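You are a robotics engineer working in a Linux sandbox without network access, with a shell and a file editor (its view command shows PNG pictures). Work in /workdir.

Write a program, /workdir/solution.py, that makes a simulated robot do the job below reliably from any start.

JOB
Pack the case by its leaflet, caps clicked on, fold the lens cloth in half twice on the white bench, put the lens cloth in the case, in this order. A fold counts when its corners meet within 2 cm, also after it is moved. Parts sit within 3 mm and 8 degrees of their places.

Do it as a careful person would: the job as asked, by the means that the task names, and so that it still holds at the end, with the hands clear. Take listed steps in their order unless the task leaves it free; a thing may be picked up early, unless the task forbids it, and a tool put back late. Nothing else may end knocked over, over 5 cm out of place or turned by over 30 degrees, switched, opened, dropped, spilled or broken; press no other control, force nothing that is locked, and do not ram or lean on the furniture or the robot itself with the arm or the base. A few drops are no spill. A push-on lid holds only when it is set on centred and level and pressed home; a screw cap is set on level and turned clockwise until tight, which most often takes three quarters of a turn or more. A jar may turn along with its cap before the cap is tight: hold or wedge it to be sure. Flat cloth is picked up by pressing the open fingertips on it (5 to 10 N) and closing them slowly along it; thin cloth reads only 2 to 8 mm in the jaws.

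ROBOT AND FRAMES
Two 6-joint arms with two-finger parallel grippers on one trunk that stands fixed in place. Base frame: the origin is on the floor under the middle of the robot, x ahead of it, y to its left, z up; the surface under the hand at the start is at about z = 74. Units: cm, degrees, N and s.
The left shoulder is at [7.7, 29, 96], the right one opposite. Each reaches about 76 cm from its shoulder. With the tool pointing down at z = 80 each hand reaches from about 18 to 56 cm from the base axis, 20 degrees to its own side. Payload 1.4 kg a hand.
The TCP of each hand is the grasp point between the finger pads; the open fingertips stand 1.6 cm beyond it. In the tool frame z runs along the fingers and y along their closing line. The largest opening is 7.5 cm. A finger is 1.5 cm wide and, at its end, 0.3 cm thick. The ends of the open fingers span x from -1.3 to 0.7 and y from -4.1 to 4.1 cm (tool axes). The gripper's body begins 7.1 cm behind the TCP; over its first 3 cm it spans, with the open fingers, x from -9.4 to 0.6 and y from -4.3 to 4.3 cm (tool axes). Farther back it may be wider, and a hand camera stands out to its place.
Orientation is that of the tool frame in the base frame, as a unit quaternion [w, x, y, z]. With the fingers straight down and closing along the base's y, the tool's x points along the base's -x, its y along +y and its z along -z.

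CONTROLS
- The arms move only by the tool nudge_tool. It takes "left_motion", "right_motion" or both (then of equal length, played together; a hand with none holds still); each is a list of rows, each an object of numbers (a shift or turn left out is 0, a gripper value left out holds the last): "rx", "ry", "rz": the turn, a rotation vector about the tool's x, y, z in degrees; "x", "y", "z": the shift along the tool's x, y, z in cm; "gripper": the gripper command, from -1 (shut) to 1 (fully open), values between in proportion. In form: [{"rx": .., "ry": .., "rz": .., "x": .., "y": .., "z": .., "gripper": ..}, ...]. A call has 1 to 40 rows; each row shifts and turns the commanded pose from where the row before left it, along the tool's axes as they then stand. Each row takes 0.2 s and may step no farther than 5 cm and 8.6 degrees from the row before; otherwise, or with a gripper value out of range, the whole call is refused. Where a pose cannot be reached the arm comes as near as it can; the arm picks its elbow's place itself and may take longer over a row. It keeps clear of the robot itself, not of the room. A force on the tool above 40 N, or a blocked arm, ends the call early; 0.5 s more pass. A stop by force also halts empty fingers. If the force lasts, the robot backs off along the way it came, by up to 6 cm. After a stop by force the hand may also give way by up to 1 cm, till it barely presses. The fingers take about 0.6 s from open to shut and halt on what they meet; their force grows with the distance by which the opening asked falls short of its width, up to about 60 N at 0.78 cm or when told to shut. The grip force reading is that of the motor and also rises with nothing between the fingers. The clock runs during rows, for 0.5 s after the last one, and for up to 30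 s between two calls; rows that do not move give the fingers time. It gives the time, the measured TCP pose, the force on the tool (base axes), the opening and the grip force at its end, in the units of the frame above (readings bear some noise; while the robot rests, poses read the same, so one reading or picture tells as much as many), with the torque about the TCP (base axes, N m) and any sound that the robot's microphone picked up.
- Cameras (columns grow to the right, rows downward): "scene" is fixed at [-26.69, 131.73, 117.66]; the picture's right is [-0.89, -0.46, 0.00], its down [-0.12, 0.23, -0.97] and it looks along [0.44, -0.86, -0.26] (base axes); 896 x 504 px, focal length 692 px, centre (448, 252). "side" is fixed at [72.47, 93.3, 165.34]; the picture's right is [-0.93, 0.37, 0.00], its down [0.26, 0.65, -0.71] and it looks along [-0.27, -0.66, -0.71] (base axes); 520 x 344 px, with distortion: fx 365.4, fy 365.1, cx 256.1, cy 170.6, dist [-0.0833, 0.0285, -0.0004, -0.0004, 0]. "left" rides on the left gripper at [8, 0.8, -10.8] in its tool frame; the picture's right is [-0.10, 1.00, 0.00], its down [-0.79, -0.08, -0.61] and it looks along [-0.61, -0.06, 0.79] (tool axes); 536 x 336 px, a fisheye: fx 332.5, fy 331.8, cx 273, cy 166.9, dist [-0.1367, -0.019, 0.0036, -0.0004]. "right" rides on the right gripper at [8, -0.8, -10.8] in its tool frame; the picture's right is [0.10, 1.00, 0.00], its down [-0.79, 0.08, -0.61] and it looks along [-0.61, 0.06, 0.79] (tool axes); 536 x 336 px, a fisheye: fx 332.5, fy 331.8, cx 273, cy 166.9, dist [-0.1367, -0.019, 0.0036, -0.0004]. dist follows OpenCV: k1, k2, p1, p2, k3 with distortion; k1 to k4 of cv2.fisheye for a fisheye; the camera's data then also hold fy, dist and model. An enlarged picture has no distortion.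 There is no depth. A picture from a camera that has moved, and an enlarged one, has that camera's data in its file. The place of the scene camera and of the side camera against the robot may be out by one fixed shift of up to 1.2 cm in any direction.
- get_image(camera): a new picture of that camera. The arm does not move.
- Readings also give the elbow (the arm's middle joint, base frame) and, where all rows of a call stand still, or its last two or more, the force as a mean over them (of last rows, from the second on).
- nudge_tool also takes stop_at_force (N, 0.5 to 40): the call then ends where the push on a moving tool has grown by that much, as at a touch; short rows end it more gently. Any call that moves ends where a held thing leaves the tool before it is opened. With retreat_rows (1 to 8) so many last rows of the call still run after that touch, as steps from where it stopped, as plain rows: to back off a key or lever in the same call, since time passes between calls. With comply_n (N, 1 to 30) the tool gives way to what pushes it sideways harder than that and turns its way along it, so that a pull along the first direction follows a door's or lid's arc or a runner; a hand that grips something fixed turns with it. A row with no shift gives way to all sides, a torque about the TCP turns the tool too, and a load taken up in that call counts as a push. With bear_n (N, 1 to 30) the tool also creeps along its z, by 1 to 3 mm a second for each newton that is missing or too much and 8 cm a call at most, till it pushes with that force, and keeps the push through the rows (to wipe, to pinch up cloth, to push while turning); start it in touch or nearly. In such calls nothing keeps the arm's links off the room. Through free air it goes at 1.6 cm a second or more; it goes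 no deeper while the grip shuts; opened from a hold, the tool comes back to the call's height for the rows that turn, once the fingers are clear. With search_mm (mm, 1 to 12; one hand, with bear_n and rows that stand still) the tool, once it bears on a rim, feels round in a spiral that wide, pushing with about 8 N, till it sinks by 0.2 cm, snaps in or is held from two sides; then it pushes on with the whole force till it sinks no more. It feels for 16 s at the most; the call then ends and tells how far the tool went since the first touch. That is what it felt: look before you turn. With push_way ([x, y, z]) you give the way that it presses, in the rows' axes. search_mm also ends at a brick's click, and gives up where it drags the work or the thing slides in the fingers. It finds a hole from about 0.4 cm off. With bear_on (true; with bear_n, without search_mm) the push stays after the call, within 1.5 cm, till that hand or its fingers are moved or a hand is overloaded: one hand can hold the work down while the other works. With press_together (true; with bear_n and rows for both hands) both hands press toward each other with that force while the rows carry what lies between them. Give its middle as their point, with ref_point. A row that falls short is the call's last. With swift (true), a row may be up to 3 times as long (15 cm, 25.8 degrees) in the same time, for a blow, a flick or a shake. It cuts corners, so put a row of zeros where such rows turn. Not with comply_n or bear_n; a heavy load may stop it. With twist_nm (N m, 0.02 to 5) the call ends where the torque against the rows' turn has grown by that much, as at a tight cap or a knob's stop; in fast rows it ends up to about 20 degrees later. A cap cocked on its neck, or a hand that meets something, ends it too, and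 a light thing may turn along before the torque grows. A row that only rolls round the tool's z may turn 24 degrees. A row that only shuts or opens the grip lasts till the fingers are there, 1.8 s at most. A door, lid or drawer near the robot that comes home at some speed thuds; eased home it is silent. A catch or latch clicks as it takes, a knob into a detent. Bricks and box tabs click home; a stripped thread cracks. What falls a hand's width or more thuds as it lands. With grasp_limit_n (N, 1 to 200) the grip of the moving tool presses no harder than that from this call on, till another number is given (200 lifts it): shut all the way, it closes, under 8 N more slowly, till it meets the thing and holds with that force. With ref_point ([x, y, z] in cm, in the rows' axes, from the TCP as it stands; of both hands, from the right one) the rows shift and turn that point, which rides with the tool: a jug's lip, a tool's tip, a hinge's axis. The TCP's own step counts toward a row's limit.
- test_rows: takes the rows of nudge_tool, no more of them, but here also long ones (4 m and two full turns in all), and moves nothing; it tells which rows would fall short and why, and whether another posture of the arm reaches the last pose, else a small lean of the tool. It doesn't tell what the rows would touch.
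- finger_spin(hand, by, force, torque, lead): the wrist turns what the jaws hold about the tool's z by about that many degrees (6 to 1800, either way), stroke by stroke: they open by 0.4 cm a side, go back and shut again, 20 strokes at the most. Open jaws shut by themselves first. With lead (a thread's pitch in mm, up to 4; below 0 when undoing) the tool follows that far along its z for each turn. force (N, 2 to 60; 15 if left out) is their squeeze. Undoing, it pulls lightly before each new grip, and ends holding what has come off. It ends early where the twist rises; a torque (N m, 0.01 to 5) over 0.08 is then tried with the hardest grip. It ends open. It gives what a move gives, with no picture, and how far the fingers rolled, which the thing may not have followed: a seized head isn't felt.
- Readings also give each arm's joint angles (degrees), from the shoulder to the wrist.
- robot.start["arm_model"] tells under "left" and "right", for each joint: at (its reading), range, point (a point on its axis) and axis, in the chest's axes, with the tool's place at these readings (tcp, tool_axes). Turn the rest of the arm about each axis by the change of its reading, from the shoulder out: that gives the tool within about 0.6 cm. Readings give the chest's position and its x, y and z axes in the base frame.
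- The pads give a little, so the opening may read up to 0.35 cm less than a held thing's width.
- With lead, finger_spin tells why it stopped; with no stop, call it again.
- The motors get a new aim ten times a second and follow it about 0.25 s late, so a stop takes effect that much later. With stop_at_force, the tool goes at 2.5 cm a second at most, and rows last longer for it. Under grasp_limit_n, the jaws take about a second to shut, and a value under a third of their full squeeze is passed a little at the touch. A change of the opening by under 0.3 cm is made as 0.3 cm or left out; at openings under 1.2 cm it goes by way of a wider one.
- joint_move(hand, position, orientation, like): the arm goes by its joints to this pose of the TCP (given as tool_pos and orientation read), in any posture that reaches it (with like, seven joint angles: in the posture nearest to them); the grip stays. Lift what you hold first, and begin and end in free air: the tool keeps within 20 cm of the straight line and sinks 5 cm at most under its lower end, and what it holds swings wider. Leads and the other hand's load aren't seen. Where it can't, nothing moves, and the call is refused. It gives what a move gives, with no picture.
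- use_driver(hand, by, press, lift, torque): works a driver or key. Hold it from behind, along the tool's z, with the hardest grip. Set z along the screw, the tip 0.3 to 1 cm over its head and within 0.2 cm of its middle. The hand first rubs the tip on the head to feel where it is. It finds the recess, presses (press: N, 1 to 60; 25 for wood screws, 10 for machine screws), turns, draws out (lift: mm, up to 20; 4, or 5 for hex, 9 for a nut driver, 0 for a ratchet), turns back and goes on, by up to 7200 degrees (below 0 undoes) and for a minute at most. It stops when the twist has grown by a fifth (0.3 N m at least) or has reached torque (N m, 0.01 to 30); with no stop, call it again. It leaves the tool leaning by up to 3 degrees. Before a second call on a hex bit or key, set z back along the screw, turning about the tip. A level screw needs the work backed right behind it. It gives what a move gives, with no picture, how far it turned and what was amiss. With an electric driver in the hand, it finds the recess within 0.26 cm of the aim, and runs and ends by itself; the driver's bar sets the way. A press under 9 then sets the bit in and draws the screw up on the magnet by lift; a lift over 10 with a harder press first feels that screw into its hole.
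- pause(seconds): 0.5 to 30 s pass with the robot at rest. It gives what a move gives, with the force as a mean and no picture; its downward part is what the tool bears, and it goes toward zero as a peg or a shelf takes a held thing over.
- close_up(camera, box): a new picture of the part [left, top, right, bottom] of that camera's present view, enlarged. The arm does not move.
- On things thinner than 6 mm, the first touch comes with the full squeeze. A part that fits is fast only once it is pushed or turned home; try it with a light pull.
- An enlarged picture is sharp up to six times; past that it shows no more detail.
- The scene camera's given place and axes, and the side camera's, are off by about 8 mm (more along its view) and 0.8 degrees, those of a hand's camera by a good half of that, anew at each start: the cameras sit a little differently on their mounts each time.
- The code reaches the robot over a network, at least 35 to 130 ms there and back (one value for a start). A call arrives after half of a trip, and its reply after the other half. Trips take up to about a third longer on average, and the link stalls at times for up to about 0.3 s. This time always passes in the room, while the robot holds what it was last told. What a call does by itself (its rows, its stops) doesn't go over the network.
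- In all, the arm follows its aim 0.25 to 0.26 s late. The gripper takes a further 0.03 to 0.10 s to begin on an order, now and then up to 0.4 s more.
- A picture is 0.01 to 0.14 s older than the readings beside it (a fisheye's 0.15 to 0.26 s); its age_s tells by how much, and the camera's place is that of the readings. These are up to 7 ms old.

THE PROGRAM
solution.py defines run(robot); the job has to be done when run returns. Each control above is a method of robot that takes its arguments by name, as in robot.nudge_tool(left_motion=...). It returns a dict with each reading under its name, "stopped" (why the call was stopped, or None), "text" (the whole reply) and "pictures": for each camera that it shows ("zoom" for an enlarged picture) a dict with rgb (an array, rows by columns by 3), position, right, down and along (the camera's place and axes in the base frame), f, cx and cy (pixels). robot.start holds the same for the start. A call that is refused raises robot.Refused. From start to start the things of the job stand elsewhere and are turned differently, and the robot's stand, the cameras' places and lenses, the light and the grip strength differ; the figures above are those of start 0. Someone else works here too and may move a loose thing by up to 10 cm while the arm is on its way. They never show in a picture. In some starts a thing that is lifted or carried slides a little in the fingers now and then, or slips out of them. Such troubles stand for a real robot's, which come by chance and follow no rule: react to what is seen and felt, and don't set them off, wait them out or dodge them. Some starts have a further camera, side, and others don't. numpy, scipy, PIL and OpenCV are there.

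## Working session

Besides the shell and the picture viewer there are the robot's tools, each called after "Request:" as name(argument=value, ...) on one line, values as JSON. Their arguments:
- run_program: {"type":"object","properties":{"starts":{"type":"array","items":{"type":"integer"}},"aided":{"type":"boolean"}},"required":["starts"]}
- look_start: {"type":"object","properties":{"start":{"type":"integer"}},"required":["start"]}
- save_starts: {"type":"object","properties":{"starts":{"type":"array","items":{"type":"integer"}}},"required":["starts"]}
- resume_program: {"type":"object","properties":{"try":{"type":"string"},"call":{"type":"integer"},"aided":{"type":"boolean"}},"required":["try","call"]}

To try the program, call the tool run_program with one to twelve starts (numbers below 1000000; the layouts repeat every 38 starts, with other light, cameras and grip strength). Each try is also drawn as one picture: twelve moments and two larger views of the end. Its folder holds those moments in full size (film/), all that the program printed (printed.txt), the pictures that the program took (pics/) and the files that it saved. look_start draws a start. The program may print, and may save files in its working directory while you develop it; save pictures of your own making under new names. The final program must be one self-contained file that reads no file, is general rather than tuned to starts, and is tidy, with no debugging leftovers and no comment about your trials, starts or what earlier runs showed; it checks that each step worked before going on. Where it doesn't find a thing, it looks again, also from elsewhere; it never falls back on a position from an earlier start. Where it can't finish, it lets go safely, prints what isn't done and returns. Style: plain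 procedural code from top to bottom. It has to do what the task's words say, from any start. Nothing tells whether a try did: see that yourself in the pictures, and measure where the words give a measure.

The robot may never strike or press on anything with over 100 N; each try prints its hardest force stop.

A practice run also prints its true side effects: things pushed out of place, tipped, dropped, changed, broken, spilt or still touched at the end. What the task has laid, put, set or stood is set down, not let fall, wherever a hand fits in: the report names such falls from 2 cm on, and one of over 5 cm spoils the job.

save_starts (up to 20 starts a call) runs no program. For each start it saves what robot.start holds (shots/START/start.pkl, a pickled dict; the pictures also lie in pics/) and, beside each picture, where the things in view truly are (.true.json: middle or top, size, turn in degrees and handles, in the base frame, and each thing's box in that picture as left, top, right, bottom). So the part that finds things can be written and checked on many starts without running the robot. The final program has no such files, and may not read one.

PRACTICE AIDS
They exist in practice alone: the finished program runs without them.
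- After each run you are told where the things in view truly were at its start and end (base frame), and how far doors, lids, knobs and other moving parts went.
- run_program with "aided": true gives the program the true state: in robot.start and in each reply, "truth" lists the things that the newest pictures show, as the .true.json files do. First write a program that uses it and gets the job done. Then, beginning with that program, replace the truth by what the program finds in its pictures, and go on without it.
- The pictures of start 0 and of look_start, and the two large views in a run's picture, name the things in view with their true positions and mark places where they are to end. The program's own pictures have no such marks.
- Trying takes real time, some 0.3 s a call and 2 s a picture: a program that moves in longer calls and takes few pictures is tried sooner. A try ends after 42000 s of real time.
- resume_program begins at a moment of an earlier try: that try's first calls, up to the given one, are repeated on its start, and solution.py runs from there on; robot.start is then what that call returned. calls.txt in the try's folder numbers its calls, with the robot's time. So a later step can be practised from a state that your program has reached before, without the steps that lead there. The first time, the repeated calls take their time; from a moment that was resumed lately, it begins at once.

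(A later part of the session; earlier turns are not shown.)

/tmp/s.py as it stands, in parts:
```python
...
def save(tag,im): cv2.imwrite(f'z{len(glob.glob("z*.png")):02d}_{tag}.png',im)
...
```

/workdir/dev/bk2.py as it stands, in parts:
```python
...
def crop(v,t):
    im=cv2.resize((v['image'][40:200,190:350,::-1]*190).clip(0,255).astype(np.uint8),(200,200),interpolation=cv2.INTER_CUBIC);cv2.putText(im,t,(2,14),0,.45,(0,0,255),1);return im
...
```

```bash
cd /workdir/runs; for r in $(ls | sed 's/_.*//' | sort -n | uniq | tail -45); do n=$(ls -d ${r}_* | wc -l); p=$(grep -l "PACKED" ${r}_*/printed.txt 2>/dev/null | wc -l); s=$(grep -h -o "the [a-z ]* \(slipped from the fingers\|has slid in the fingers\|has swung in the fingers\|was not taken\|is not seen in the fingers\)" ${r}_*/printed.txt | sort | uniq -c | tr '\n' ';' | tr -s ' '); echo "$r n=$n packed=$p $s"; done; ls /workdir/dev/*.txt; cd 131_start4527; ls pics | grep png | tr '\n' ' ' | sed 's/.png//g' | tail -c 2500; cat /workdir/dev/p3.py
```

```text
087 n=8 packed=0 
088 n=6 packed=0 
089 n=1 packed=0 
090 n=6 packed=0 
091 n=12 packed=0 
092 n=12 packed=0 
093 n=10 packed=0 
094 n=12 packed=0 
095 n=12 packed=0 
096 n=12 packed=0 
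097 n=9 packed=0 
098 n=1 packed=0 
099 n=1 packed=0 
100 n=6 packed=0 
101 n=8 packed=0 
102 n=9 packed=0 
103 n=9 packed=0 
104 n=10 packed=0 
105 n=12 packed=0 
106 n=12 packed=0 
107 n=12 packed=0 
108 n=12 packed=0 
109 n=12 packed=0 
110 n=12 packed=0 
111 n=12 packed=0 
112 n=12 packed=0 
113 n=12 packed=0 
114 n=12 packed=0 
115 n=12 packed=0 
116 n=12 packed=0 
117 n=12 packed=0 
118 n=12 packed=0 
119 n=12 packed=0 
120 n=12 packed=0 
121 n=12 packed=0 
122 n=12 packed=0 
123 n=12 packed=0 
124 n=12 packed=0 
125 n=12 packed=0 
126 n=12 packed=0 
127 n=12 packed=0 
128 n=12 packed=0 
129 n=12 packed=0 
130 n=12 packed=0 
131 n=12 packed=0 
/workdir/dev/log.txt
/workdir/dev/queue.txt
000_left 000_right 000_scene 000_side 006_right 008_right 011_right 014_right 016_right 019_right 021_right 024_right 029_left 031_left 034_left 036_left 039_left 041_left 044_left 048_right 049_zoom 052_right 053_zoom 060_right 061_zoom 062_left 063_zoom 072_right 073_zoom 074_left 075_zoom 085_right 086_zoom 087_left 088_zoom 097_right 098_zoom 099_left 100_zoom 106_right 107_zoom 108_left 109_zoom 114_right 115_zoom 116_left 117_zoom 120_right 121_zoom 124_right 125_zoom 132_right 133_zoom 134_left 135_zoom 142_right 143_zoom 144_left 145_zoom 152_right 153_zoom 154_left 155_zoom 159_right 160_zoom 161_left 163_zoom 165_right 166_zoom 171_right 172_zoom 178_right 179_zoom 180_left 181_zoom 189_right 190_zoom 191_left 192_zoom 197_right 198_zoom 199_left 200_zoom 209_right 210_zoom 211_left 212_zoom 216_right 217_zoom 218_left 219_zoom 222_right 223_zoom 226_right 227_zoom 234_right 235_zoom 236_left 237_zoom 243_right 244_zoom 245_left 246_zoom 259_right 260_zoom 261_left 262_zoom 266_right 267_zoom 268_left 269_zoom 272_right 273_zoom 276_right 277_zoom 285_right 286_zoom 287_left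 288_zoom 297_right 298_zoom 299_left 300_zoom 306_right 307_zoom 308_left 309_zoom 313_right 314_zoom 315_left 316_zoom 318_right 319_zoom 324_right 325_zoom 332_right 333_zoom 334_left 335_zoom 347_right 348_zoom 349_left 350_zoom 359_right 360_zoom 361_left 362_zoom 366_right 367_zoom 368_left 369_zoom 371_right 372_zoom 375_right 376_zoom 383_right 384_zoom 385_left 386_zoom 396_right 397_zoom 398_left 399_zoom 404_right 405_zoom 406_left 407_zoom 415_right 416_zoom 417_left 418_zoom 421_right 422_zoom 425_right 426_zoom 432_right 433_zoom 434_left 435_zoom 443_right 444_zoom 445_left 447_zoom 455_right 456_zoom 457_left 458_zoom 463_right 464_zoom 465_left 466_zoom 476_right 477_zoom 478_left 479_zoom 483_right 484_zoom 485_left 486_zoom 488_right 489_zoom 490_left 491_zoom 494_right 495_zoom 496_left 497_zoom 503_right 504_zoom 505_left 506_zoom 518_right 519_zoom 520_left 521_zoom 525_left 528_right 532_left 533_zoom 535_left 536_zoom 542_left 543_zoom 544_right 545_zoom 551_left 552_zoom 553_right 554_zoom 561_left 562_zoom 563_right 564_zoom 568_left 569_zoom 570_right 571_zoom 576_right 579_right 581_right 583_right 585_right 587_right 589_right 592_right 594_right 596_right 598_right 600_right # ---------------------------------------------------------------- moving the arms

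SLACK = np.array([.15, .9, .3, .45, .45, .4])       # degrees by which each joint trails its command
STIFFNESS = np.array([1.4, 1.4, 1.4, .175, .175, .175])     # N m per degree


def call(tool_name, **arguments):
    try:
        W['reply'] = getattr(W['robot'], tool_name)(**arguments)
    except W['robot'].Refused as refusal:
        raise Trouble('the robot refused a move: %s' % refusal)
    W['heard'] += ' '.join(line for line in W['reply']['text'].split('\n') if line.startswith('heard'))
    return W['reply']


def path_to(A, B, step=3.0, turn=6.0, least=1):
    """Poses along the straight way from A to B, without A."""
    v = between(A, B)
    n = max(least, int(np.ceil(max(norm(v[:3]) / step, norm(v[3:]) / turn))))
    return [A @ twist(v * k / n) for k in range(1, n + 1)]


def paths_to(starts, ends, step=3.0, turn=6.0):
    """Straight ways for each hand in ends, all with the same number of poses."""
    n = max(len(path_to(starts[hand], T, step, turn)) for hand, T in ends.items())
    return {hand: path_to(starts[hand], T, step, turn, n) for hand, T in ends.items()}


def send(angles, widths=None, **how):
    """Commands each hand through its list of joint angles; tells whether all rows ran."""
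    poses, grips = {hand: [W['command'][hand]] for hand in angles}, []
    for i, row in enumerate(zip(*angles.values())):
        ways = paths_to({hand: way[-1] for hand, way in poses.items()},
                        {hand: forward(hand, q) for hand, q in zip(angles, row)}, 4.9, 8.4)
        for hand, way in ways.items():
            poses[hand] += way
        grips += [{} if widths is None else {'gripper': float(min(2 * widths[i] / FULL_OPEN - 1, 1))}] * len(way)
    for i in range(0, len(grips), 40):
        rows = {hand + '_motion': [dict(zip(('x', 'y', 'z', 'rx', 'ry', 'rz'), map(float, between(A, B))), **grip)
                                   for A, B, grip in zip(way[i:], way[i + 1:], grips[i:i + 40])]
                for hand, way in poses.items()}
        reply = call('nudge_tool', **rows, **how, grasp_limit_n=max(W['squeeze'][hand] for hand in angles))
        for hand, way in poses.items():
            W['command'][hand] = way[:i + 41][-1]
            if read_joints(hand)[2] < 16:       # an elbow that is past straight doesn't come back by itself
                anchor(hand, W['command'][hand])
            elif reply['stopped'] or how or 'out of reach' in reply['text'] or hand in W['adrift']:
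                anchor(hand, read_pose(hand))
        if reply['stopped']:
            for hand in SIDE.keys() - poses:        # a stop also cancels the command of a hand at rest
                anchor(hand, W['command'][hand])
            return False
    return True


def learn_sag(hand, before):
    """Updates the middle of each joint's dead band from a move in free air that began at these angles."""
    q, sag = read_joints(hand), W['sag'][hand]
    lag = joints_for(hand, W['command'][hand]) - q
    found = np.where(abs(q - before) > .12, lag - SLACK * np.sign(q - before), np.clip(sag, lag - SLACK, lag + SLACK))
    W['sag'][hand] = np.clip(sag + .3 * (found - sag), -1.5, 1.5)


def within_limits(q):
    """The nearest joint angles that are safe; an arm that is too short still points the same way."""
    bend = np.clip(27 - q[2], 0, 13)
    return np.clip(q - [0, bend / 2, 0, bend / 2, 0, 0], LIMITS[:, 0] + [1, 1, 25, 1, 1, 1], LIMITS[:, 1] - 1)


def motor_angles(hand, T):
    """What the joints read when the tool really is at the pose, or as near to it as they go."""
    q = real = within_limits(joints_for(hand, T))
    for _ in range(4):
        q = within_limits(real - joint_error(hand, steering(hand, q)))
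    return q


def anchor(hand, command):
    """Commands a pose by the joints, after which the commanded pose is known exactly; if refused, it is adrift."""
    W['command'][hand] = command
    W['adrift'].add(hand)
    with contextlib.suppress(Trouble):
        call('joint_move', hand=hand, position=command[:3, 3].tolist(), like=np.insert(joints_for(hand, command), 2, 0).tolist(),
             orientation=np.roll(Rotation.from_matrix(command[:3, :3]).as_quat(), 1).tolist())
        W['adrift'].remove(hand)


def follow(ways, width=None, **how):
    """Runs each hand along its list of poses, each joint's command leading by its dead band."""
    angles = {}
    for hand, poses in ways.items():
        q = np.array([read_joints(hand)] + [motor_angles(hand, T) for T in poses])
        angles[hand] = q[1:] + W['sag'][hand] + SLACK * np.tanh(np.diff(q, axis=0) / .05)
    return send(angles, None if width is None else np.broadcast_to(width, len(poses)), **how)


def glide(hand, T, step=3.0, width=None):
    return follow({hand: path_to(tool_now(hand), T, step, 2.5 * step)}, width)


def set_fingers(hand, widths):
    """Runs the fingers through the widths while the arm's command stays."""
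    return send({hand: [joints_for(hand, W['command'][hand])] * len(widths)}, widths)


def miss_of(hand, goal, grip):
    """Shift and turn (base axes) still needed to bring the frame grip, which rides on the tool, to the goal."""
    now = tool_now(hand) @ grip
    v = between(now, goal)
    return np.r_[now[:3, :3] @ v[:3], now[:3, :3] @ v[3:]]


def settle(hand, goal, grip=np.eye(4), within=(.1, .1, .2, 1.5, 1.5, 3), tries=8):
    """Brings the frame grip to the goal although the joints stick and slip, by moving few of them at a time."""
    extra = np.zeros(6)
    for _ in range(tries):
        miss = miss_of(hand, goal, grip) / within
        if max(norm(miss[:2]), *abs(miss[2:])) < 1:
            return True
        q = read_joints(hand)
        now = tool_now(hand)
        J = jacobian(hand, joints_for(hand, now), shift(*(now @ grip)[:3, 3])) / np.array(within)[:, None]
        options = []
        for subset in range(1, 64):
            moving = np.array([subset >> i & 1 for i in range(6)], bool)
            K = J * moving
            step = np.linalg.solve(K.T @ K + .05 * np.eye(6), K.T @ miss)
            step = np.sign(step) * np.maximum(abs(step), np.minimum(SLACK, .3))
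            options.append((((miss - K @ step) ** 2).sum() + ((K * np.minimum(SLACK, .3) / 2) ** 2).sum(), step))
        step = min(options, key=lambda option: option[0])[1]
        if not send({hand: [q + step + W['sag'][hand] + np.sign(step) * (SLACK + extra)]}):
            return False
        learn_sag(hand, q)
        stuck = (step != 0) & ((read_joints(hand) - q) * np.sign(step) < .12)
        extra = np.where(stuck, np.minimum(extra + .1, .6), 0)
    return False


# ---------------------------------------------------------------- keeping clear

def hand_points(width):
    """Points on the outside of the fingers, the palm, the wrist and the camera, in the tool frame."""
    points = []
    for z in (1.6, 1, .3, -.5, -1.5, -2.8, -4.2, -5.6, -7.1):
        front, thick = -.9 + .98 * (z - 1.6), .35 + .22 * (1.6 - z)
        points += [(x, s * (width / 2 + y), z) for x in np.linspace(front, .7, 2 + int((.7 - front) / 1.3))
                   for y in (0, thick) for s in (1, -1)]
    points += [(x, y, z) for x in np.linspace(-9.4, .7, 6) for y in np.linspace(-4.5, 4.5, 7) for z in (-7.1, -10.1)]
    points += [(-4.4 + r * np.cos(t), r * np.sin(t), z) for r, z in ((3.2, -13), (4.5, -16), (4.5, -20), (4.5, -24))
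               for t in np.arange(12) * np.pi / 6]
    points += [(x, y, z) for x in (2.5, 4.5, 6.5, 8.3, 10.2) for y in (-2.3, -.8, .8, 2.3) for z in (-10.2, -13)]
    return np.array(points)


@functools.lru_cache()
def few_hand_points(width):
    points = hand_points(width)
    return points[np.union1d(ConvexHull(points).vertices, range(0, len(points), 3))]


def part_points(name):
    return np.vstack([ring_points(0, 0, z, r, 1)[:, :3] for z, r in SHAPE[name] if r > 0])


def obstacles(points, skip=()):
    """For each of the blocks and discs that the scene is made of: how far beside it the points lie, and its top."""
    def beside(xy, middle, half):
        return np.maximum(abs(xy[..., 0] - middle[0]) - half[0], abs(xy[..., 1] - middle[1]) - half[1])

    yield beside(points, (0, 0), (17, 45)), 86.5                        # the robot's own beam and shoulders
    yield np.hypot(points[..., 0] - 6.5, abs(points[..., 1]) - 30) - 5.5, 140.0
    for name, T in W['scene'].items():
        if name == 'case':
            local = apply(inv(T), points)
            edge = beside(local, (0, 0), CASE_HALF)
            yield edge, BENCH + FOAM_TOP
            yield abs(edge + .18) - .18, BENCH + CASE_RIM
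            yield beside(local, (0, 3.08), (CASE_HALF[0], .18)), BENCH + DIVIDER
            for front, top in ((13, 4), (14.5, 8), (16, 13), (18, 28)):     # the leaflet leans back behind the case
                yield beside(local, (front + 20, 3), (20, 28)), BENCH + top
        elif name not in skip:
            outline = np.vstack([SHAPE[name], (SHAPE[name][1:] + SHAPE[name][:-1]) / 2])
            if T[2, 2] > .95:
                distance = norm(points[..., :2] - T[:2, 3])
                for z, r in outline:
                    if ((outline >= (z, r)).all(1)).sum() == 1:
                        yield distance - r, T[2, 3] + z
            else:
                for z, r in outline:
                    middle = apply(T, [0, 0, z])
                    yield norm(points[..., :2] - middle[:2]) - r, middle[2] + r * norm(T[:2, 2])


def floor_under(points, margin, skip=()):
    """The height of the highest thing within the margin of each point, seen from above."""
    height = np.full(points.shape[:-1], BENCH)
    for distance, top in obstacles(points, skip):
        height[(distance < margin) & (height < top)] = top
    return height


def floor_map(margin, skip=()):
    return floor_under(grid_points(*[np.arange(-100, 100, .4)] * 2), margin, skip).reshape(500, 500)


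def on_map(heights, points):
    return heights[tuple(np.clip(points[..., i] * 2.5 + 250.5, 0, 499).astype(int) for i in (0, 1))]


def crowding(clouds, skip=()):
    """For each cloud of points a cost that grows as it nears things; about 1 where it all but touches one."""
    cost = np.exp((BENCH - clouds[..., 2].min(-1)) / .3)
    for distance, top in obstacles(clouds, skip):
        cost += np.exp(np.minimum(-np.maximum(distance, clouds[..., 2] - top).min(-1) / .3, 9))
    return cost


def placed_points(poses, points):
    return np.einsum('nij,kj->nki', poses[:, :3, :3], points) + poses[:, None, :3, 3]


def heading(T):
    """Yaw and pitch of a tool pose."""
    yaw = np.degrees(np.arctan2(-T[0, 1], T[1, 1]))
    along = rot([0, 0, -yaw]) @ T[:3, 2]
    return np.array([yaw, np.degrees(np.arctan2(along[0], -along[2]))])


def route(hand, A, B, width, load=()):
    """Poses from A to B along the lowest and shortest curve that clears everything, or None.

    load is a held thing's name and points on it, in the tool frame.
    """
    points = np.vstack([hand_points(width), *load[1:]])
    qa, qb = joints_for(hand, A), joints_for(hand, B)
    t = np.linspace(0, 1, 20 + int(max(norm(B[:2, 3] - A[:2, 3]), norm(qb - qa) / 4)))[:, None]
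    poses = np.array([forward(hand, q) for q in qa + t * (qb - qa)])
    cloud = placed_points(poses, points) - poses[:, None, :3, 3]
    pulls = np.array([(0, 0)] + [(r * np.cos(a), r * np.sin(a)) for r in (10, 24) for a in np.arange(8) * np.pi / 4])
    ways = (A[:2, 3] + t * t * (3 - 2 * t) * (B[:2, 3] - A[:2, 3]) + 3 * t * (1 - t) ** 2 * pulls[:, None, None]
            + 3 * t * t * (1 - t) * pulls[:, None]).reshape(-1, len(t), 2)
    run = np.cumsum(norm(np.diff(ways, axis=1, prepend=ways[:, :1])), 1)
    swept = ways[:, :, None] + cloud[..., :2]
    poses, options = np.tile(poses, (len(ways), 1, 1, 1)), []
    for margin, penalty in ((2.2, 0), (1.5, 2), (.9, 6), (.4, 12)):
        need = (on_map(floor_map(margin, load[:1]), swept) + margin - cloud[..., 2]).max(-1)
        need = np.maximum(need, min(A[2, 3], B[2, 3]))
        need[:, [0, -1]] = np.maximum(need[:, [0, -1]], [A[2, 3], B[2, 3]])
        heights = (need[:, None] - np.maximum(abs(run[..., None] - run[:, None]) - 1.2, 0)).max(-1)
        poses[..., :3, 3] = np.dstack([ways, heights])
        room = joint_room(hand, poses).min(1)
        cost = (penalty + .12 * run[:, -1] + heights.max(1) / 2 + heights.mean(1) / 2 + np.maximum(4 - room, 0) / 2
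                + np.where(room > min(0, *joint_room(hand, np.array([A, B]))) - 4, 0, np.inf))
        options.append((cost.min(), poses[cost.argmin()].copy()))
        if cost.min() < heights.min() + 12:
            break
    cost, poses = min(options, key=lambda option: option[0])
    if np.isinf(cost):
        return None
    poses = np.array([A] + path_to(A, poses[0], .5) + list(poses) + path_to(poses[-1], B, .5))
    rows = np.cumsum(np.maximum(norm(np.diff(poses[:, :3, 3], axis=0)) / (2 if load else 3),
                                abs(np.diff(joints_for(hand, poses), axis=0)).max(1) / 7))
    return list(poses[1:][np.diff(np.floor(rows), prepend=0) > 0]) + [B]


def travel(hand, T, width=None, load=()):
    for _ in range(2):
        poses = route(hand, tool_now(hand), T, max(opening(hand), width or 0), load)
        if poses is None:
            break
        if not follow({hand: poses}, width):
            raise Trouble('the %s hand met something on its way' % hand)
        if norm((read_pose(hand) - forward(hand, motor_angles(hand, T)))[:3, 3]) < 5:
            return
        glide(hand, shift(4, 0, 3) @ tool_now(hand), 1)     # away from the robot's body, near which the arm halts
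    raise Trouble('there is no free way for the %s hand' % hand)


def back_off():
    """Lifts the empty hands that are low, after something has gone amiss."""
    for hand in SIDE:
        W['squeeze'][hand] = 200
        if tool_now(hand)[2, 3] < BENCH + 12:
            set_fingers(hand, [max(opening(hand), 4)] * 2)
            glide(hand, shift(z=6) @ tool_now(hand), 1)


def park(hand):
    """Takes the hand out of the way, to where its camera overlooks the case."""
    place = np.array([26, 44 * SIDE[hand], 103])
    target = apply(W['scene'].get('case', shift(55, -20)), [-3, 6, 0])
    travel(hand, tool(place, bearing(target - place), 25), FULL_OPEN)


def park_both():
    park('left')
    park('right')
    W['active'] = None
```

```bash
cd /workdir/dev; cat > ms.py <<'E'
import sys
from PIL import Image, ImageDraw
d='/workdir/runs/'+sys.argv[1]+'/pics/'
import glob
names=[glob.glob(d+'%03d_*.png'%int(n))[0] for n in sys.argv[2:]]
W,H=430,290
im=Image.new('RGB',(W*4,H*((len(names)+3)//4)))
for i,n in enumerate(names):
    a=Image.open(n).convert('RGB');a.thumbnail((W,H));ImageDraw.Draw(a).text((3,3),n.split('/')[-1],fill=(255,255,0));im.paste(a,(i%4*W,i//4*H))
im.save('/workdir/v/a.png')
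E
python3 ms.py 131_start4527 476 483 488 494 503 504 506 518 519 521 525 528; sed -n 380,440p ../runs/131_start4527/calls.txt | tr '\n' ';'; cd ../runs; grep -l "slipped" */printed.txt | wc -l; grep -c "slipped from\|has slid\|has swung" */printed.txt | grep -v ":0" | tail -40 | tr '\n' ' '; cat ../dev/z2.py | head -70
```

```text
380 425.1 s get_image;381 425.2 s close_up;382 426.7 s nudge_tool;383 427.5 s nudge_tool;384 427.6 s get_image;385 427.8 s close_up;386 429.1 s nudge_tool;387 429.9 s nudge_tool;388 431.7 s nudge_tool;389 433.4 s nudge_tool;390 437.9 s nudge_tool;391 438.0 s get_image;392 438.2 s close_up;393 439.1 s get_image;394 439.3 s close_up;395 441.2 s nudge_tool;396 442.1 s nudge_tool;397 442.9 s nudge_tool;398 443.9 s nudge_tool;399 444.7 s nudge_tool;400 445.5 s nudge_tool;401 446.3 s nudge_tool;402 446.4 s get_image;403 446.6 s close_up;404 447.7 s get_image;405 447.8 s close_up;406 449.8 s nudge_tool;407 450.6 s nudge_tool;408 451.5 s nudge_tool;409 452.9 s nudge_tool;410 454.1 s nudge_tool;411 456.3 s nudge_tool;412 457.7 s nudge_tool;413 457.8 s get_image;414 457.9 s close_up;415 458.9 s get_image;416 459.1 s close_up;417 461.6 s nudge_tool;418 463.1 s nudge_tool;419 463.9 s nudge_tool;420 464.8 s nudge_tool;421 464.9 s get_image;422 465.1 s close_up;423 466.1 s get_image;424 466.2 s close_up;425 468.2 s nudge_tool;426 469.1 s nudge_tool;427 470.0 s nudge_tool;428 470.8 s nudge_tool;429 472.2 s nudge_tool;430 473.4 s nudge_tool;431 475.5 s nudge_tool;432 477.0 s nudge_tool;433 477.1 s get_image;434 477.3 s close_up;435 478.3 s get_image;436 478.5 s close_up;437 481.1 s nudge_tool;438 482.3 s nudge_tool;439 483.1 s nudge_tool;440 483.2 s get_image;3
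037_start4/printed.txt:2 037_start8/printed.txt:2 068_start42/printed.txt:2 
_run=run
VAR={}
def run(robot):
    globals().update(VAR.get(START,{}))
    if START in VAR: print(VAR[START])
    try: _run(robot)
    except Exception: log(traceback.format_exc());print('CRASH',traceback.format_exc()[-200:])
    log('END',len(CALLS),W['reply']['time_s'],round(time.time()-T0))
    if 'truth' in robot.start and not MOCK: verdict();st('end')
    dump()
```

View /workdir/v/a.png

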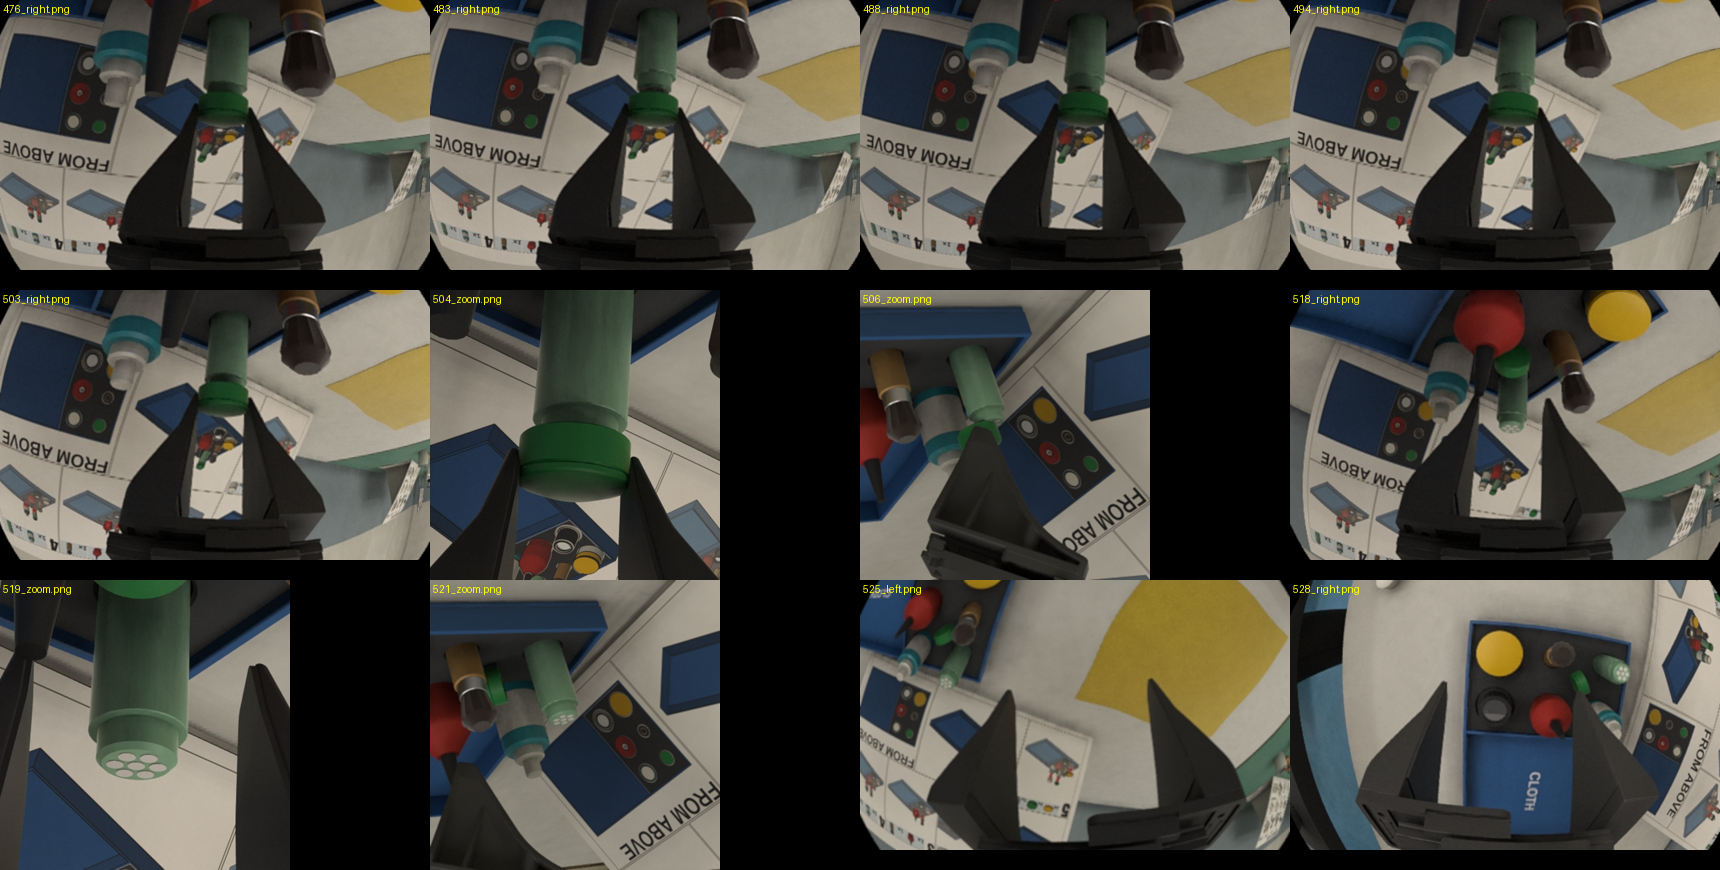

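```bash
cd /workdir/dev; python3 - <<'E'
from PIL import Image, ImageDraw
import glob
d='/workdir/runs/131_start4527/pics/'
ns=[444,456,464,477,484,489,495,504,447,458,466,479,486,491,497,506]
im=Image.new('RGB',(4*440,4*330))
for i,n in enumerate(ns):
    a=Image.open(glob.glob(d+'%03d_*.png'%n)[0]).convert('RGB');w,h=a.size
    a=a.crop((w*.17,h*.25,w*.83,h*.75)) if i<8 else a.crop((w*.33,h*.37,w*.67,h*.63))
    a=a.resize((440,330),Image.BICUBIC).point(lambda v:min(255,v*1.7));ImageDraw.Draw(a).text((3,3),str(n),fill=(255,255,0));im.paste(a,(i%4*440,i//4*330))
im.save('/workdir/v/a.png')
E
cat z9.py | head -80; cat b.sh; ls /workdir/runs/127_start*/ | head -20; sed -n 1,60p p2.py
```

```text
FR['pics']=()
_note2=note
def note(tag):
    _note2(tag)
    if tag in ZOOM and not MOCK:
        v=look('left');z=close_look(v,fingertips('left')*[1,1,0]+[0,0,75 if tag in('free2','rel2') else fingertips('left')[2]+.5],5);save(tag,cv2.resize((z['image']*z['white']).clip(0,255).astype(np.uint8)[...,::-1],(240,240),interpolation=cv2.INTER_AREA))
ZOOM=('lifted2','laid2','free2','rel2')
def starts(k,n=12): return [2204+38*(k+i//3)+(11,4,30)[i%3] for i in range(n)]
#!/bin/bash
cd /workdir/dev; ./mk.sh p1.py p2.py p3.py p4.py p5.py p6.py p7.py p8.py p9.py dbg.py cx.py rx.py y0.py y4.py z1.py "$@"
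/workdir/runs/127_start5023/:
calls.txt
d.pkl
film
film.png
log.txt
pics
printed.txt
solution.py
z00_lifted2.png
z01_laid2.png
z02_free2.png
z03_rel2.png

/workdir/runs/127_start5038/:
calls.txt
d.pkl
film
film.png
log.txt
# ---------------------------------------------------------------- pictures

def make_view(hand, picture):
    """A hand camera's picture in bench-white units, with its optics and the arms' state."""
    rgb, fisheye = picture['rgb'].astype(np.float32), picture.get('model') == 'fisheye'
    top = rgb.max(2)
    pale = (rgb.min(2) > .6 * top) & (top > 40)
    if fisheye and pale.any():
        W['whites'][hand].append(np.median(rgb[pale & (top >= np.percentile(top[pale], 60))], 0))
    white = np.median(W['whites'][hand] or [np.full(3, 160)], 0)
    axes = Rotation.from_matrix(np.array([picture['right'], picture['down'], picture['along']]).T).as_matrix()
    view = {'hand': hand, 'image': rgb / np.float32(white), 'white': white, 'q': read_joints(hand),
            'steer': steering(hand, read_joints(hand)), 'opening': opening(hand),
            'other hand': (tool_now(OTHER[hand]), opening(OTHER[hand])),
            'given': inv(read_pose(hand)) @ pose(axes, picture['position']),
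            'f': np.array([picture['f'], picture.get('fy', picture['f'])]),
            'centre': np.array([picture['cx'], picture['cy']]), 'dist': picture['dist'] if fisheye else None}
    place_view(view)
    return view


def place_view(view):
    """Sets the view's tool and camera pose by the present calibration."""
    view['tool'] = forward(view['hand'], view['q'] + joint_error(view['hand'], view['steer']))
    view['camera'] = view['tool'] @ W['mount'][view['hand']] @ view['given']


def lens(view, angle):
    if view['dist'] is None:
        return np.tan(np.minimum(angle, 1.45))
    k, t = view['dist'], np.minimum(angle, 1.2)
    t2 = t * t
    return t * (1 + t2 * (k[0] + t2 * (k[1] + t2 * (k[2] + t2 * k[3]))))


def project(view, points):
    v = apply(inv(view['camera']), points)
    r = np.hypot(v[..., 0], v[..., 1]) + 1e-9
    return view['centre'] + view['f'] * v[..., :2] * (lens(view, np.arctan2(r, v[..., 2])) / r)[..., None]


def rays(view, pixels):
    n = (pixels - view['centre']) / view['f']
    table = np.linspace(0, 1.2, 600)
    angle = np.interp(norm(n), lens(view, table), table)[..., None]
    return np.concatenate([unit(n) * np.sin(angle), np.cos(angle)], -1) @ view['camera'][:3, :3].T


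def in_picture(view, pixels):
    h, w = view['image'].shape[:2]
    ok = (pixels[..., 0] > 3) & (pixels[..., 0] < w - 4) & (pixels[..., 1] > 3) & (pixels[..., 1] < h - 4)
    return ok if view['dist'] is None else ok & (norm((pixels - view['centre']) / view['f']) < .83)


def sample(image, pixels):
    """The image's values at an array of pixels of any shape."""
    flat = pixels.reshape(-1, 2).astype(np.float32)
    grid = np.pad(flat, ((0, 1024 - len(flat) % 1024), (0, 0))).reshape(-1, 1024, 2)
    values = cv2.remap(image, grid[..., 0], grid[..., 1], cv2.INTER_LINEAR, borderMode=cv2.BORDER_REPLICATE)
    return values.reshape((-1,) + image.shape[2:])[:len(flat)].reshape(pixels.shape[:-1] + image.shape[2:])
```

View /workdir/v/a.png

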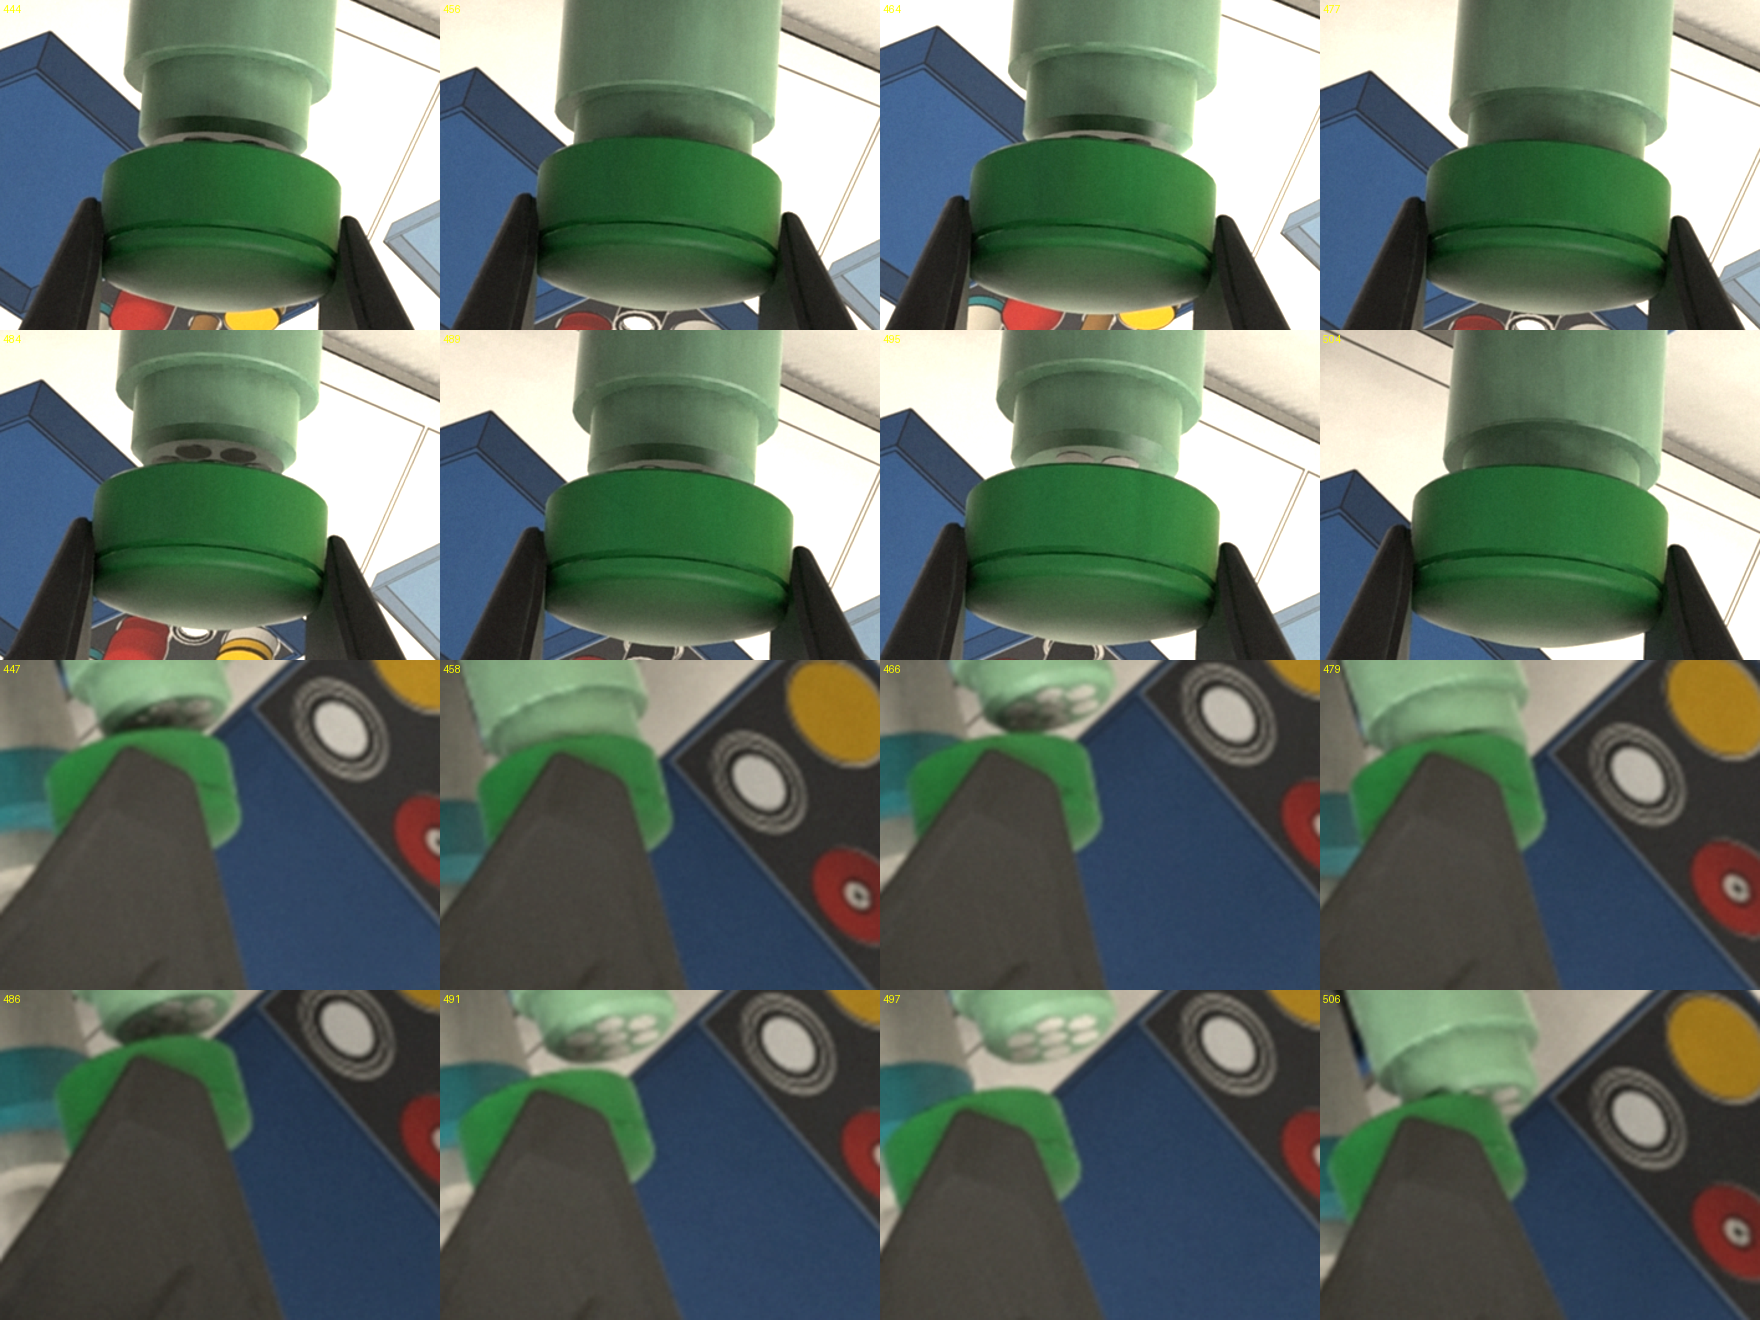

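```bash
cd /workdir/runs; grep -h "clicked" */log.txt | wc -l; grep "clicked" */log.txt | grep -v snap | tail -12 | cut -c1-160; echo; grep -l PACKED */log.txt | sed 's/_.*//' | uniq -c | tr '\n' ' '; echo; grep -o "the [a-z ]* \(slipped from the fingers\|has slid in the fingers\|has swung in the fingers\|is not seen in the fingers\|does not go in\)" */log.txt | grep -v cloth | uniq -c | tail -50; cd ../dev; cat sk.py; ls ../runs/131_start4524/pics | grep png | tail -42 | tr '\n' ' ';echo;  ls ../runs/131_start4545/pics | grep png | tail -62 | tr '\n' ' '
```

```text
265
080_start64/log.txt:  clicked tin cap 32 
081_start48/log.txt:  clicked swab cap 24 
081_start48/log.txt:  clicked swab cap 24 

      4 044       7 083       6 086       8 087       6 088       6 090      12 091      12 092      10 093      12 094      12 095      10 096       9 097       6 100       8 101       9 102       9 103      10 104      12 106      12 107      12 108      12 109      12 110      12 112      12 113      12 114      12 115      12 116      12 117      12 118      11 119      12 120      12 121      12 123      12 124      12 125      12 127      12 128      12 129      12 130 
      1 017_start12/log.txt:the loupe does not go in
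      1 017_start4/log.txt:the loupe does not go in
      1 044_start4/log.txt:the cleaner is not seen in the fingers
      1 078_start38/log.txt:the swab tube does not go in
      1 078_start44/log.txt:the cleaner does not go in
      1 078_start48/log.txt:the blower does not go in
      1 078_start52/log.txt:the blower does not go in
      7 079_start38/log.txt:the loupe does not go in
      8 079_start40/log.txt:the loupe does not go in
      1 079_start40/log.txt:the blower does not go in
      1 079_start44/log.txt:the swab tube has slid in the fingers
      2 079_start44/log.txt:the swab cap has slid in the fingers
      1 079_start48/log.txt:the blower does not go in
      1 079_start48/log.txt:the brush does not go in
      2 079_start48/log.txt:the cleaner does not go in
      1 079_start48/log.txt:the swab cap is not seen in the fingers
      1 079_start49/log.txt:the loupe does not go in
      1 079_start49/log.txt:the loupe has slid in the fingers
      1 079_start64/log.txt:the loupe does not go in
      1 079_start64/log.txt:the tin cap has slid in the fingers
      1 080_start40/log.txt:the swab cap is not seen in the fingers
      2 080_start48/log.txt:the blower is not seen in the fingers
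      1 080_start64/log.txt:the blower is not seen in the fingers
      1 080_start64/log.txt:the tin cap slipped from the fingers
      1 081_start38/log.txt:the tin cap slipped from the fingers
      1 081_start44/log.txt:the blower is not seen in the fingers
      1 082_start38/log.txt:the blower is not seen in the fingers
      1 096_start2020/log.txt:the cleaner does not go in
      1 096_start2024/log.txt:the cleaner does not go in
      1 096_start2043/log.txt:the swab tube has swung in the fingers
      1 106_start2860/log.txt:the cleaner has slid in the fingers
      1 110_start3426/log.txt:the swab cap has slid in the fingers
      1 110_start3430/log.txt:the blower does not go in
      1 113_start3692/log.txt:the cleaner cap does not go in
      1 118_start4266/log.txt:the cleaner does not go in
      1 119_start4319/log.txt:the cleaner does not go in
      1 119_start4326/log.txt:the swab cap does not go in
      1 119_start4326/log.txt:the cleaner cap does not go in
"""pictures after the scoop (first left/right pair in a row) of tidy runs"""
import cv2,sys,numpy as np,glob
I=[]
for d in sorted(sum((glob.glob('/workdir/runs/%s_start*'%r) for r in sys.argv[1:]),[])):
    fs=sorted(glob.glob(d+'/pics/*.png'),key=lambda f:int(f.split('/')[-1].split('_')[0]))
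    N=[(int(f.split('/')[-1].split('_')[0]),f.split('_')[-1][:-4]) for f in fs]
    z=max([i for i,n in enumerate(N) if n[1]=='zoom'])
    P=[i for i in range(z,len(N)-1) if N[i][1]=='left' and N[i+1]==(N[i][0]+1,'right')]
    if len(P)<5: continue
    print(d[-4:],[N[i][0] for i in P])
    row=[]
    for i in (P[-5],P[-5]+1,P[-1]):
        im=cv2.resize(cv2.imread(fs[i])[40:200,190:350],(260,260),interpolation=cv2.INTER_CUBIC);cv2.putText(im,d[-4:]+' %d %s'%N[i],(2,14),0,.5,(0,0,255),1);row.append(im)
    I.append(np.hstack(row))
I+=[I[0]*0]*(len(I)%2)
cv2.imwrite('/workdir/v/a.png',np.vstack([np.hstack(I[i:i+2]) for i in range(0,len(I),2)]))
467_left.png 469_left.png 471_left.png 481_left.png 483_left.png 485_left.png 487_left.png 497_left.png 499_left.png 501_left.png 511_left.png 513_left.png 515_left.png 517_left.png 521_right.png 524_left.png 556_left.png 558_left.png 560_left.png 564_right.png 567_left.png 586_left.png 587_right.png 592_left.png 605_left.png 606_right.png 610_left.png 611_right.png 613_left.png 614_right.png 616_left.png 617_right.png 619_left.png 620_right.png 655_left.png 657_left.png 660_left.png 680_left.png 682_left.png 685_right.png 713_right.png 715_right.png 
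712_zoom.png 718_right.png 719_zoom.png 720_left.png 721_zoom.png 729_right.png 730_zoom.png 731_left.png 732_zoom.png 734_right.png 735_zoom.png 737_right.png 738_zoom.png 748_right.png 749_zoom.png 750_left.png 751_zoom.png 759_right.png 760_zoom.png 761_left.png 762_zoom.png 767_right.png 768_zoom.png 769_left.png 770_zoom.png 777_right.png 778_zoom.png 779_left.png 780_zoom.png 784_left.png 786_left.png 788_left.png 791_right.png 794_left.png 829_left.png 831_left.png 834_right.png 837_left.png 859_left.png 860_right.png 865_left.png 877_left.png 878_right.png 883_left.png 898_left.png 899_right.png 903_left.png 904_right.png 906_left.png 907_right.png 909_left.png 910_right.png 912_left.png 913_right.png 942_left.png 944_left.png 948_right.png 967_right.png 969_right.png 971_right.png 994_right.png 996_right.png 
```

```bash
cd /workdir/dev; python3 ms.py 131_start4524 471 487 501 517 521 524 556 560 564 567 586 587 605 606 655 660; cp ../v/a.png ../v/b.png; python3 ms.py 131_start4545 791 794 829 831 834 837 859 860 877 898 899 912 942 944 948 996; cp ../v/a.png ../v/c.png; python3 sk.py 131
```

```text
4524 [586, 605, 610, 613, 616, 619]
4530 [638, 643, 646, 649, 652]
4536 [681, 687, 690, 693, 696]
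4539 [597, 602, 605, 608, 611]
4542 [568, 573, 576, 579, 582]
4545 [859, 877, 898, 903, 906, 909, 912]
4548 [537, 545, 548, 551, 554]
4551 [619, 624, 627, 630, 633]
4554 [1064, 1069, 1072, 1075, 1078]
4557 [549, 554, 557, 560, 563]
```

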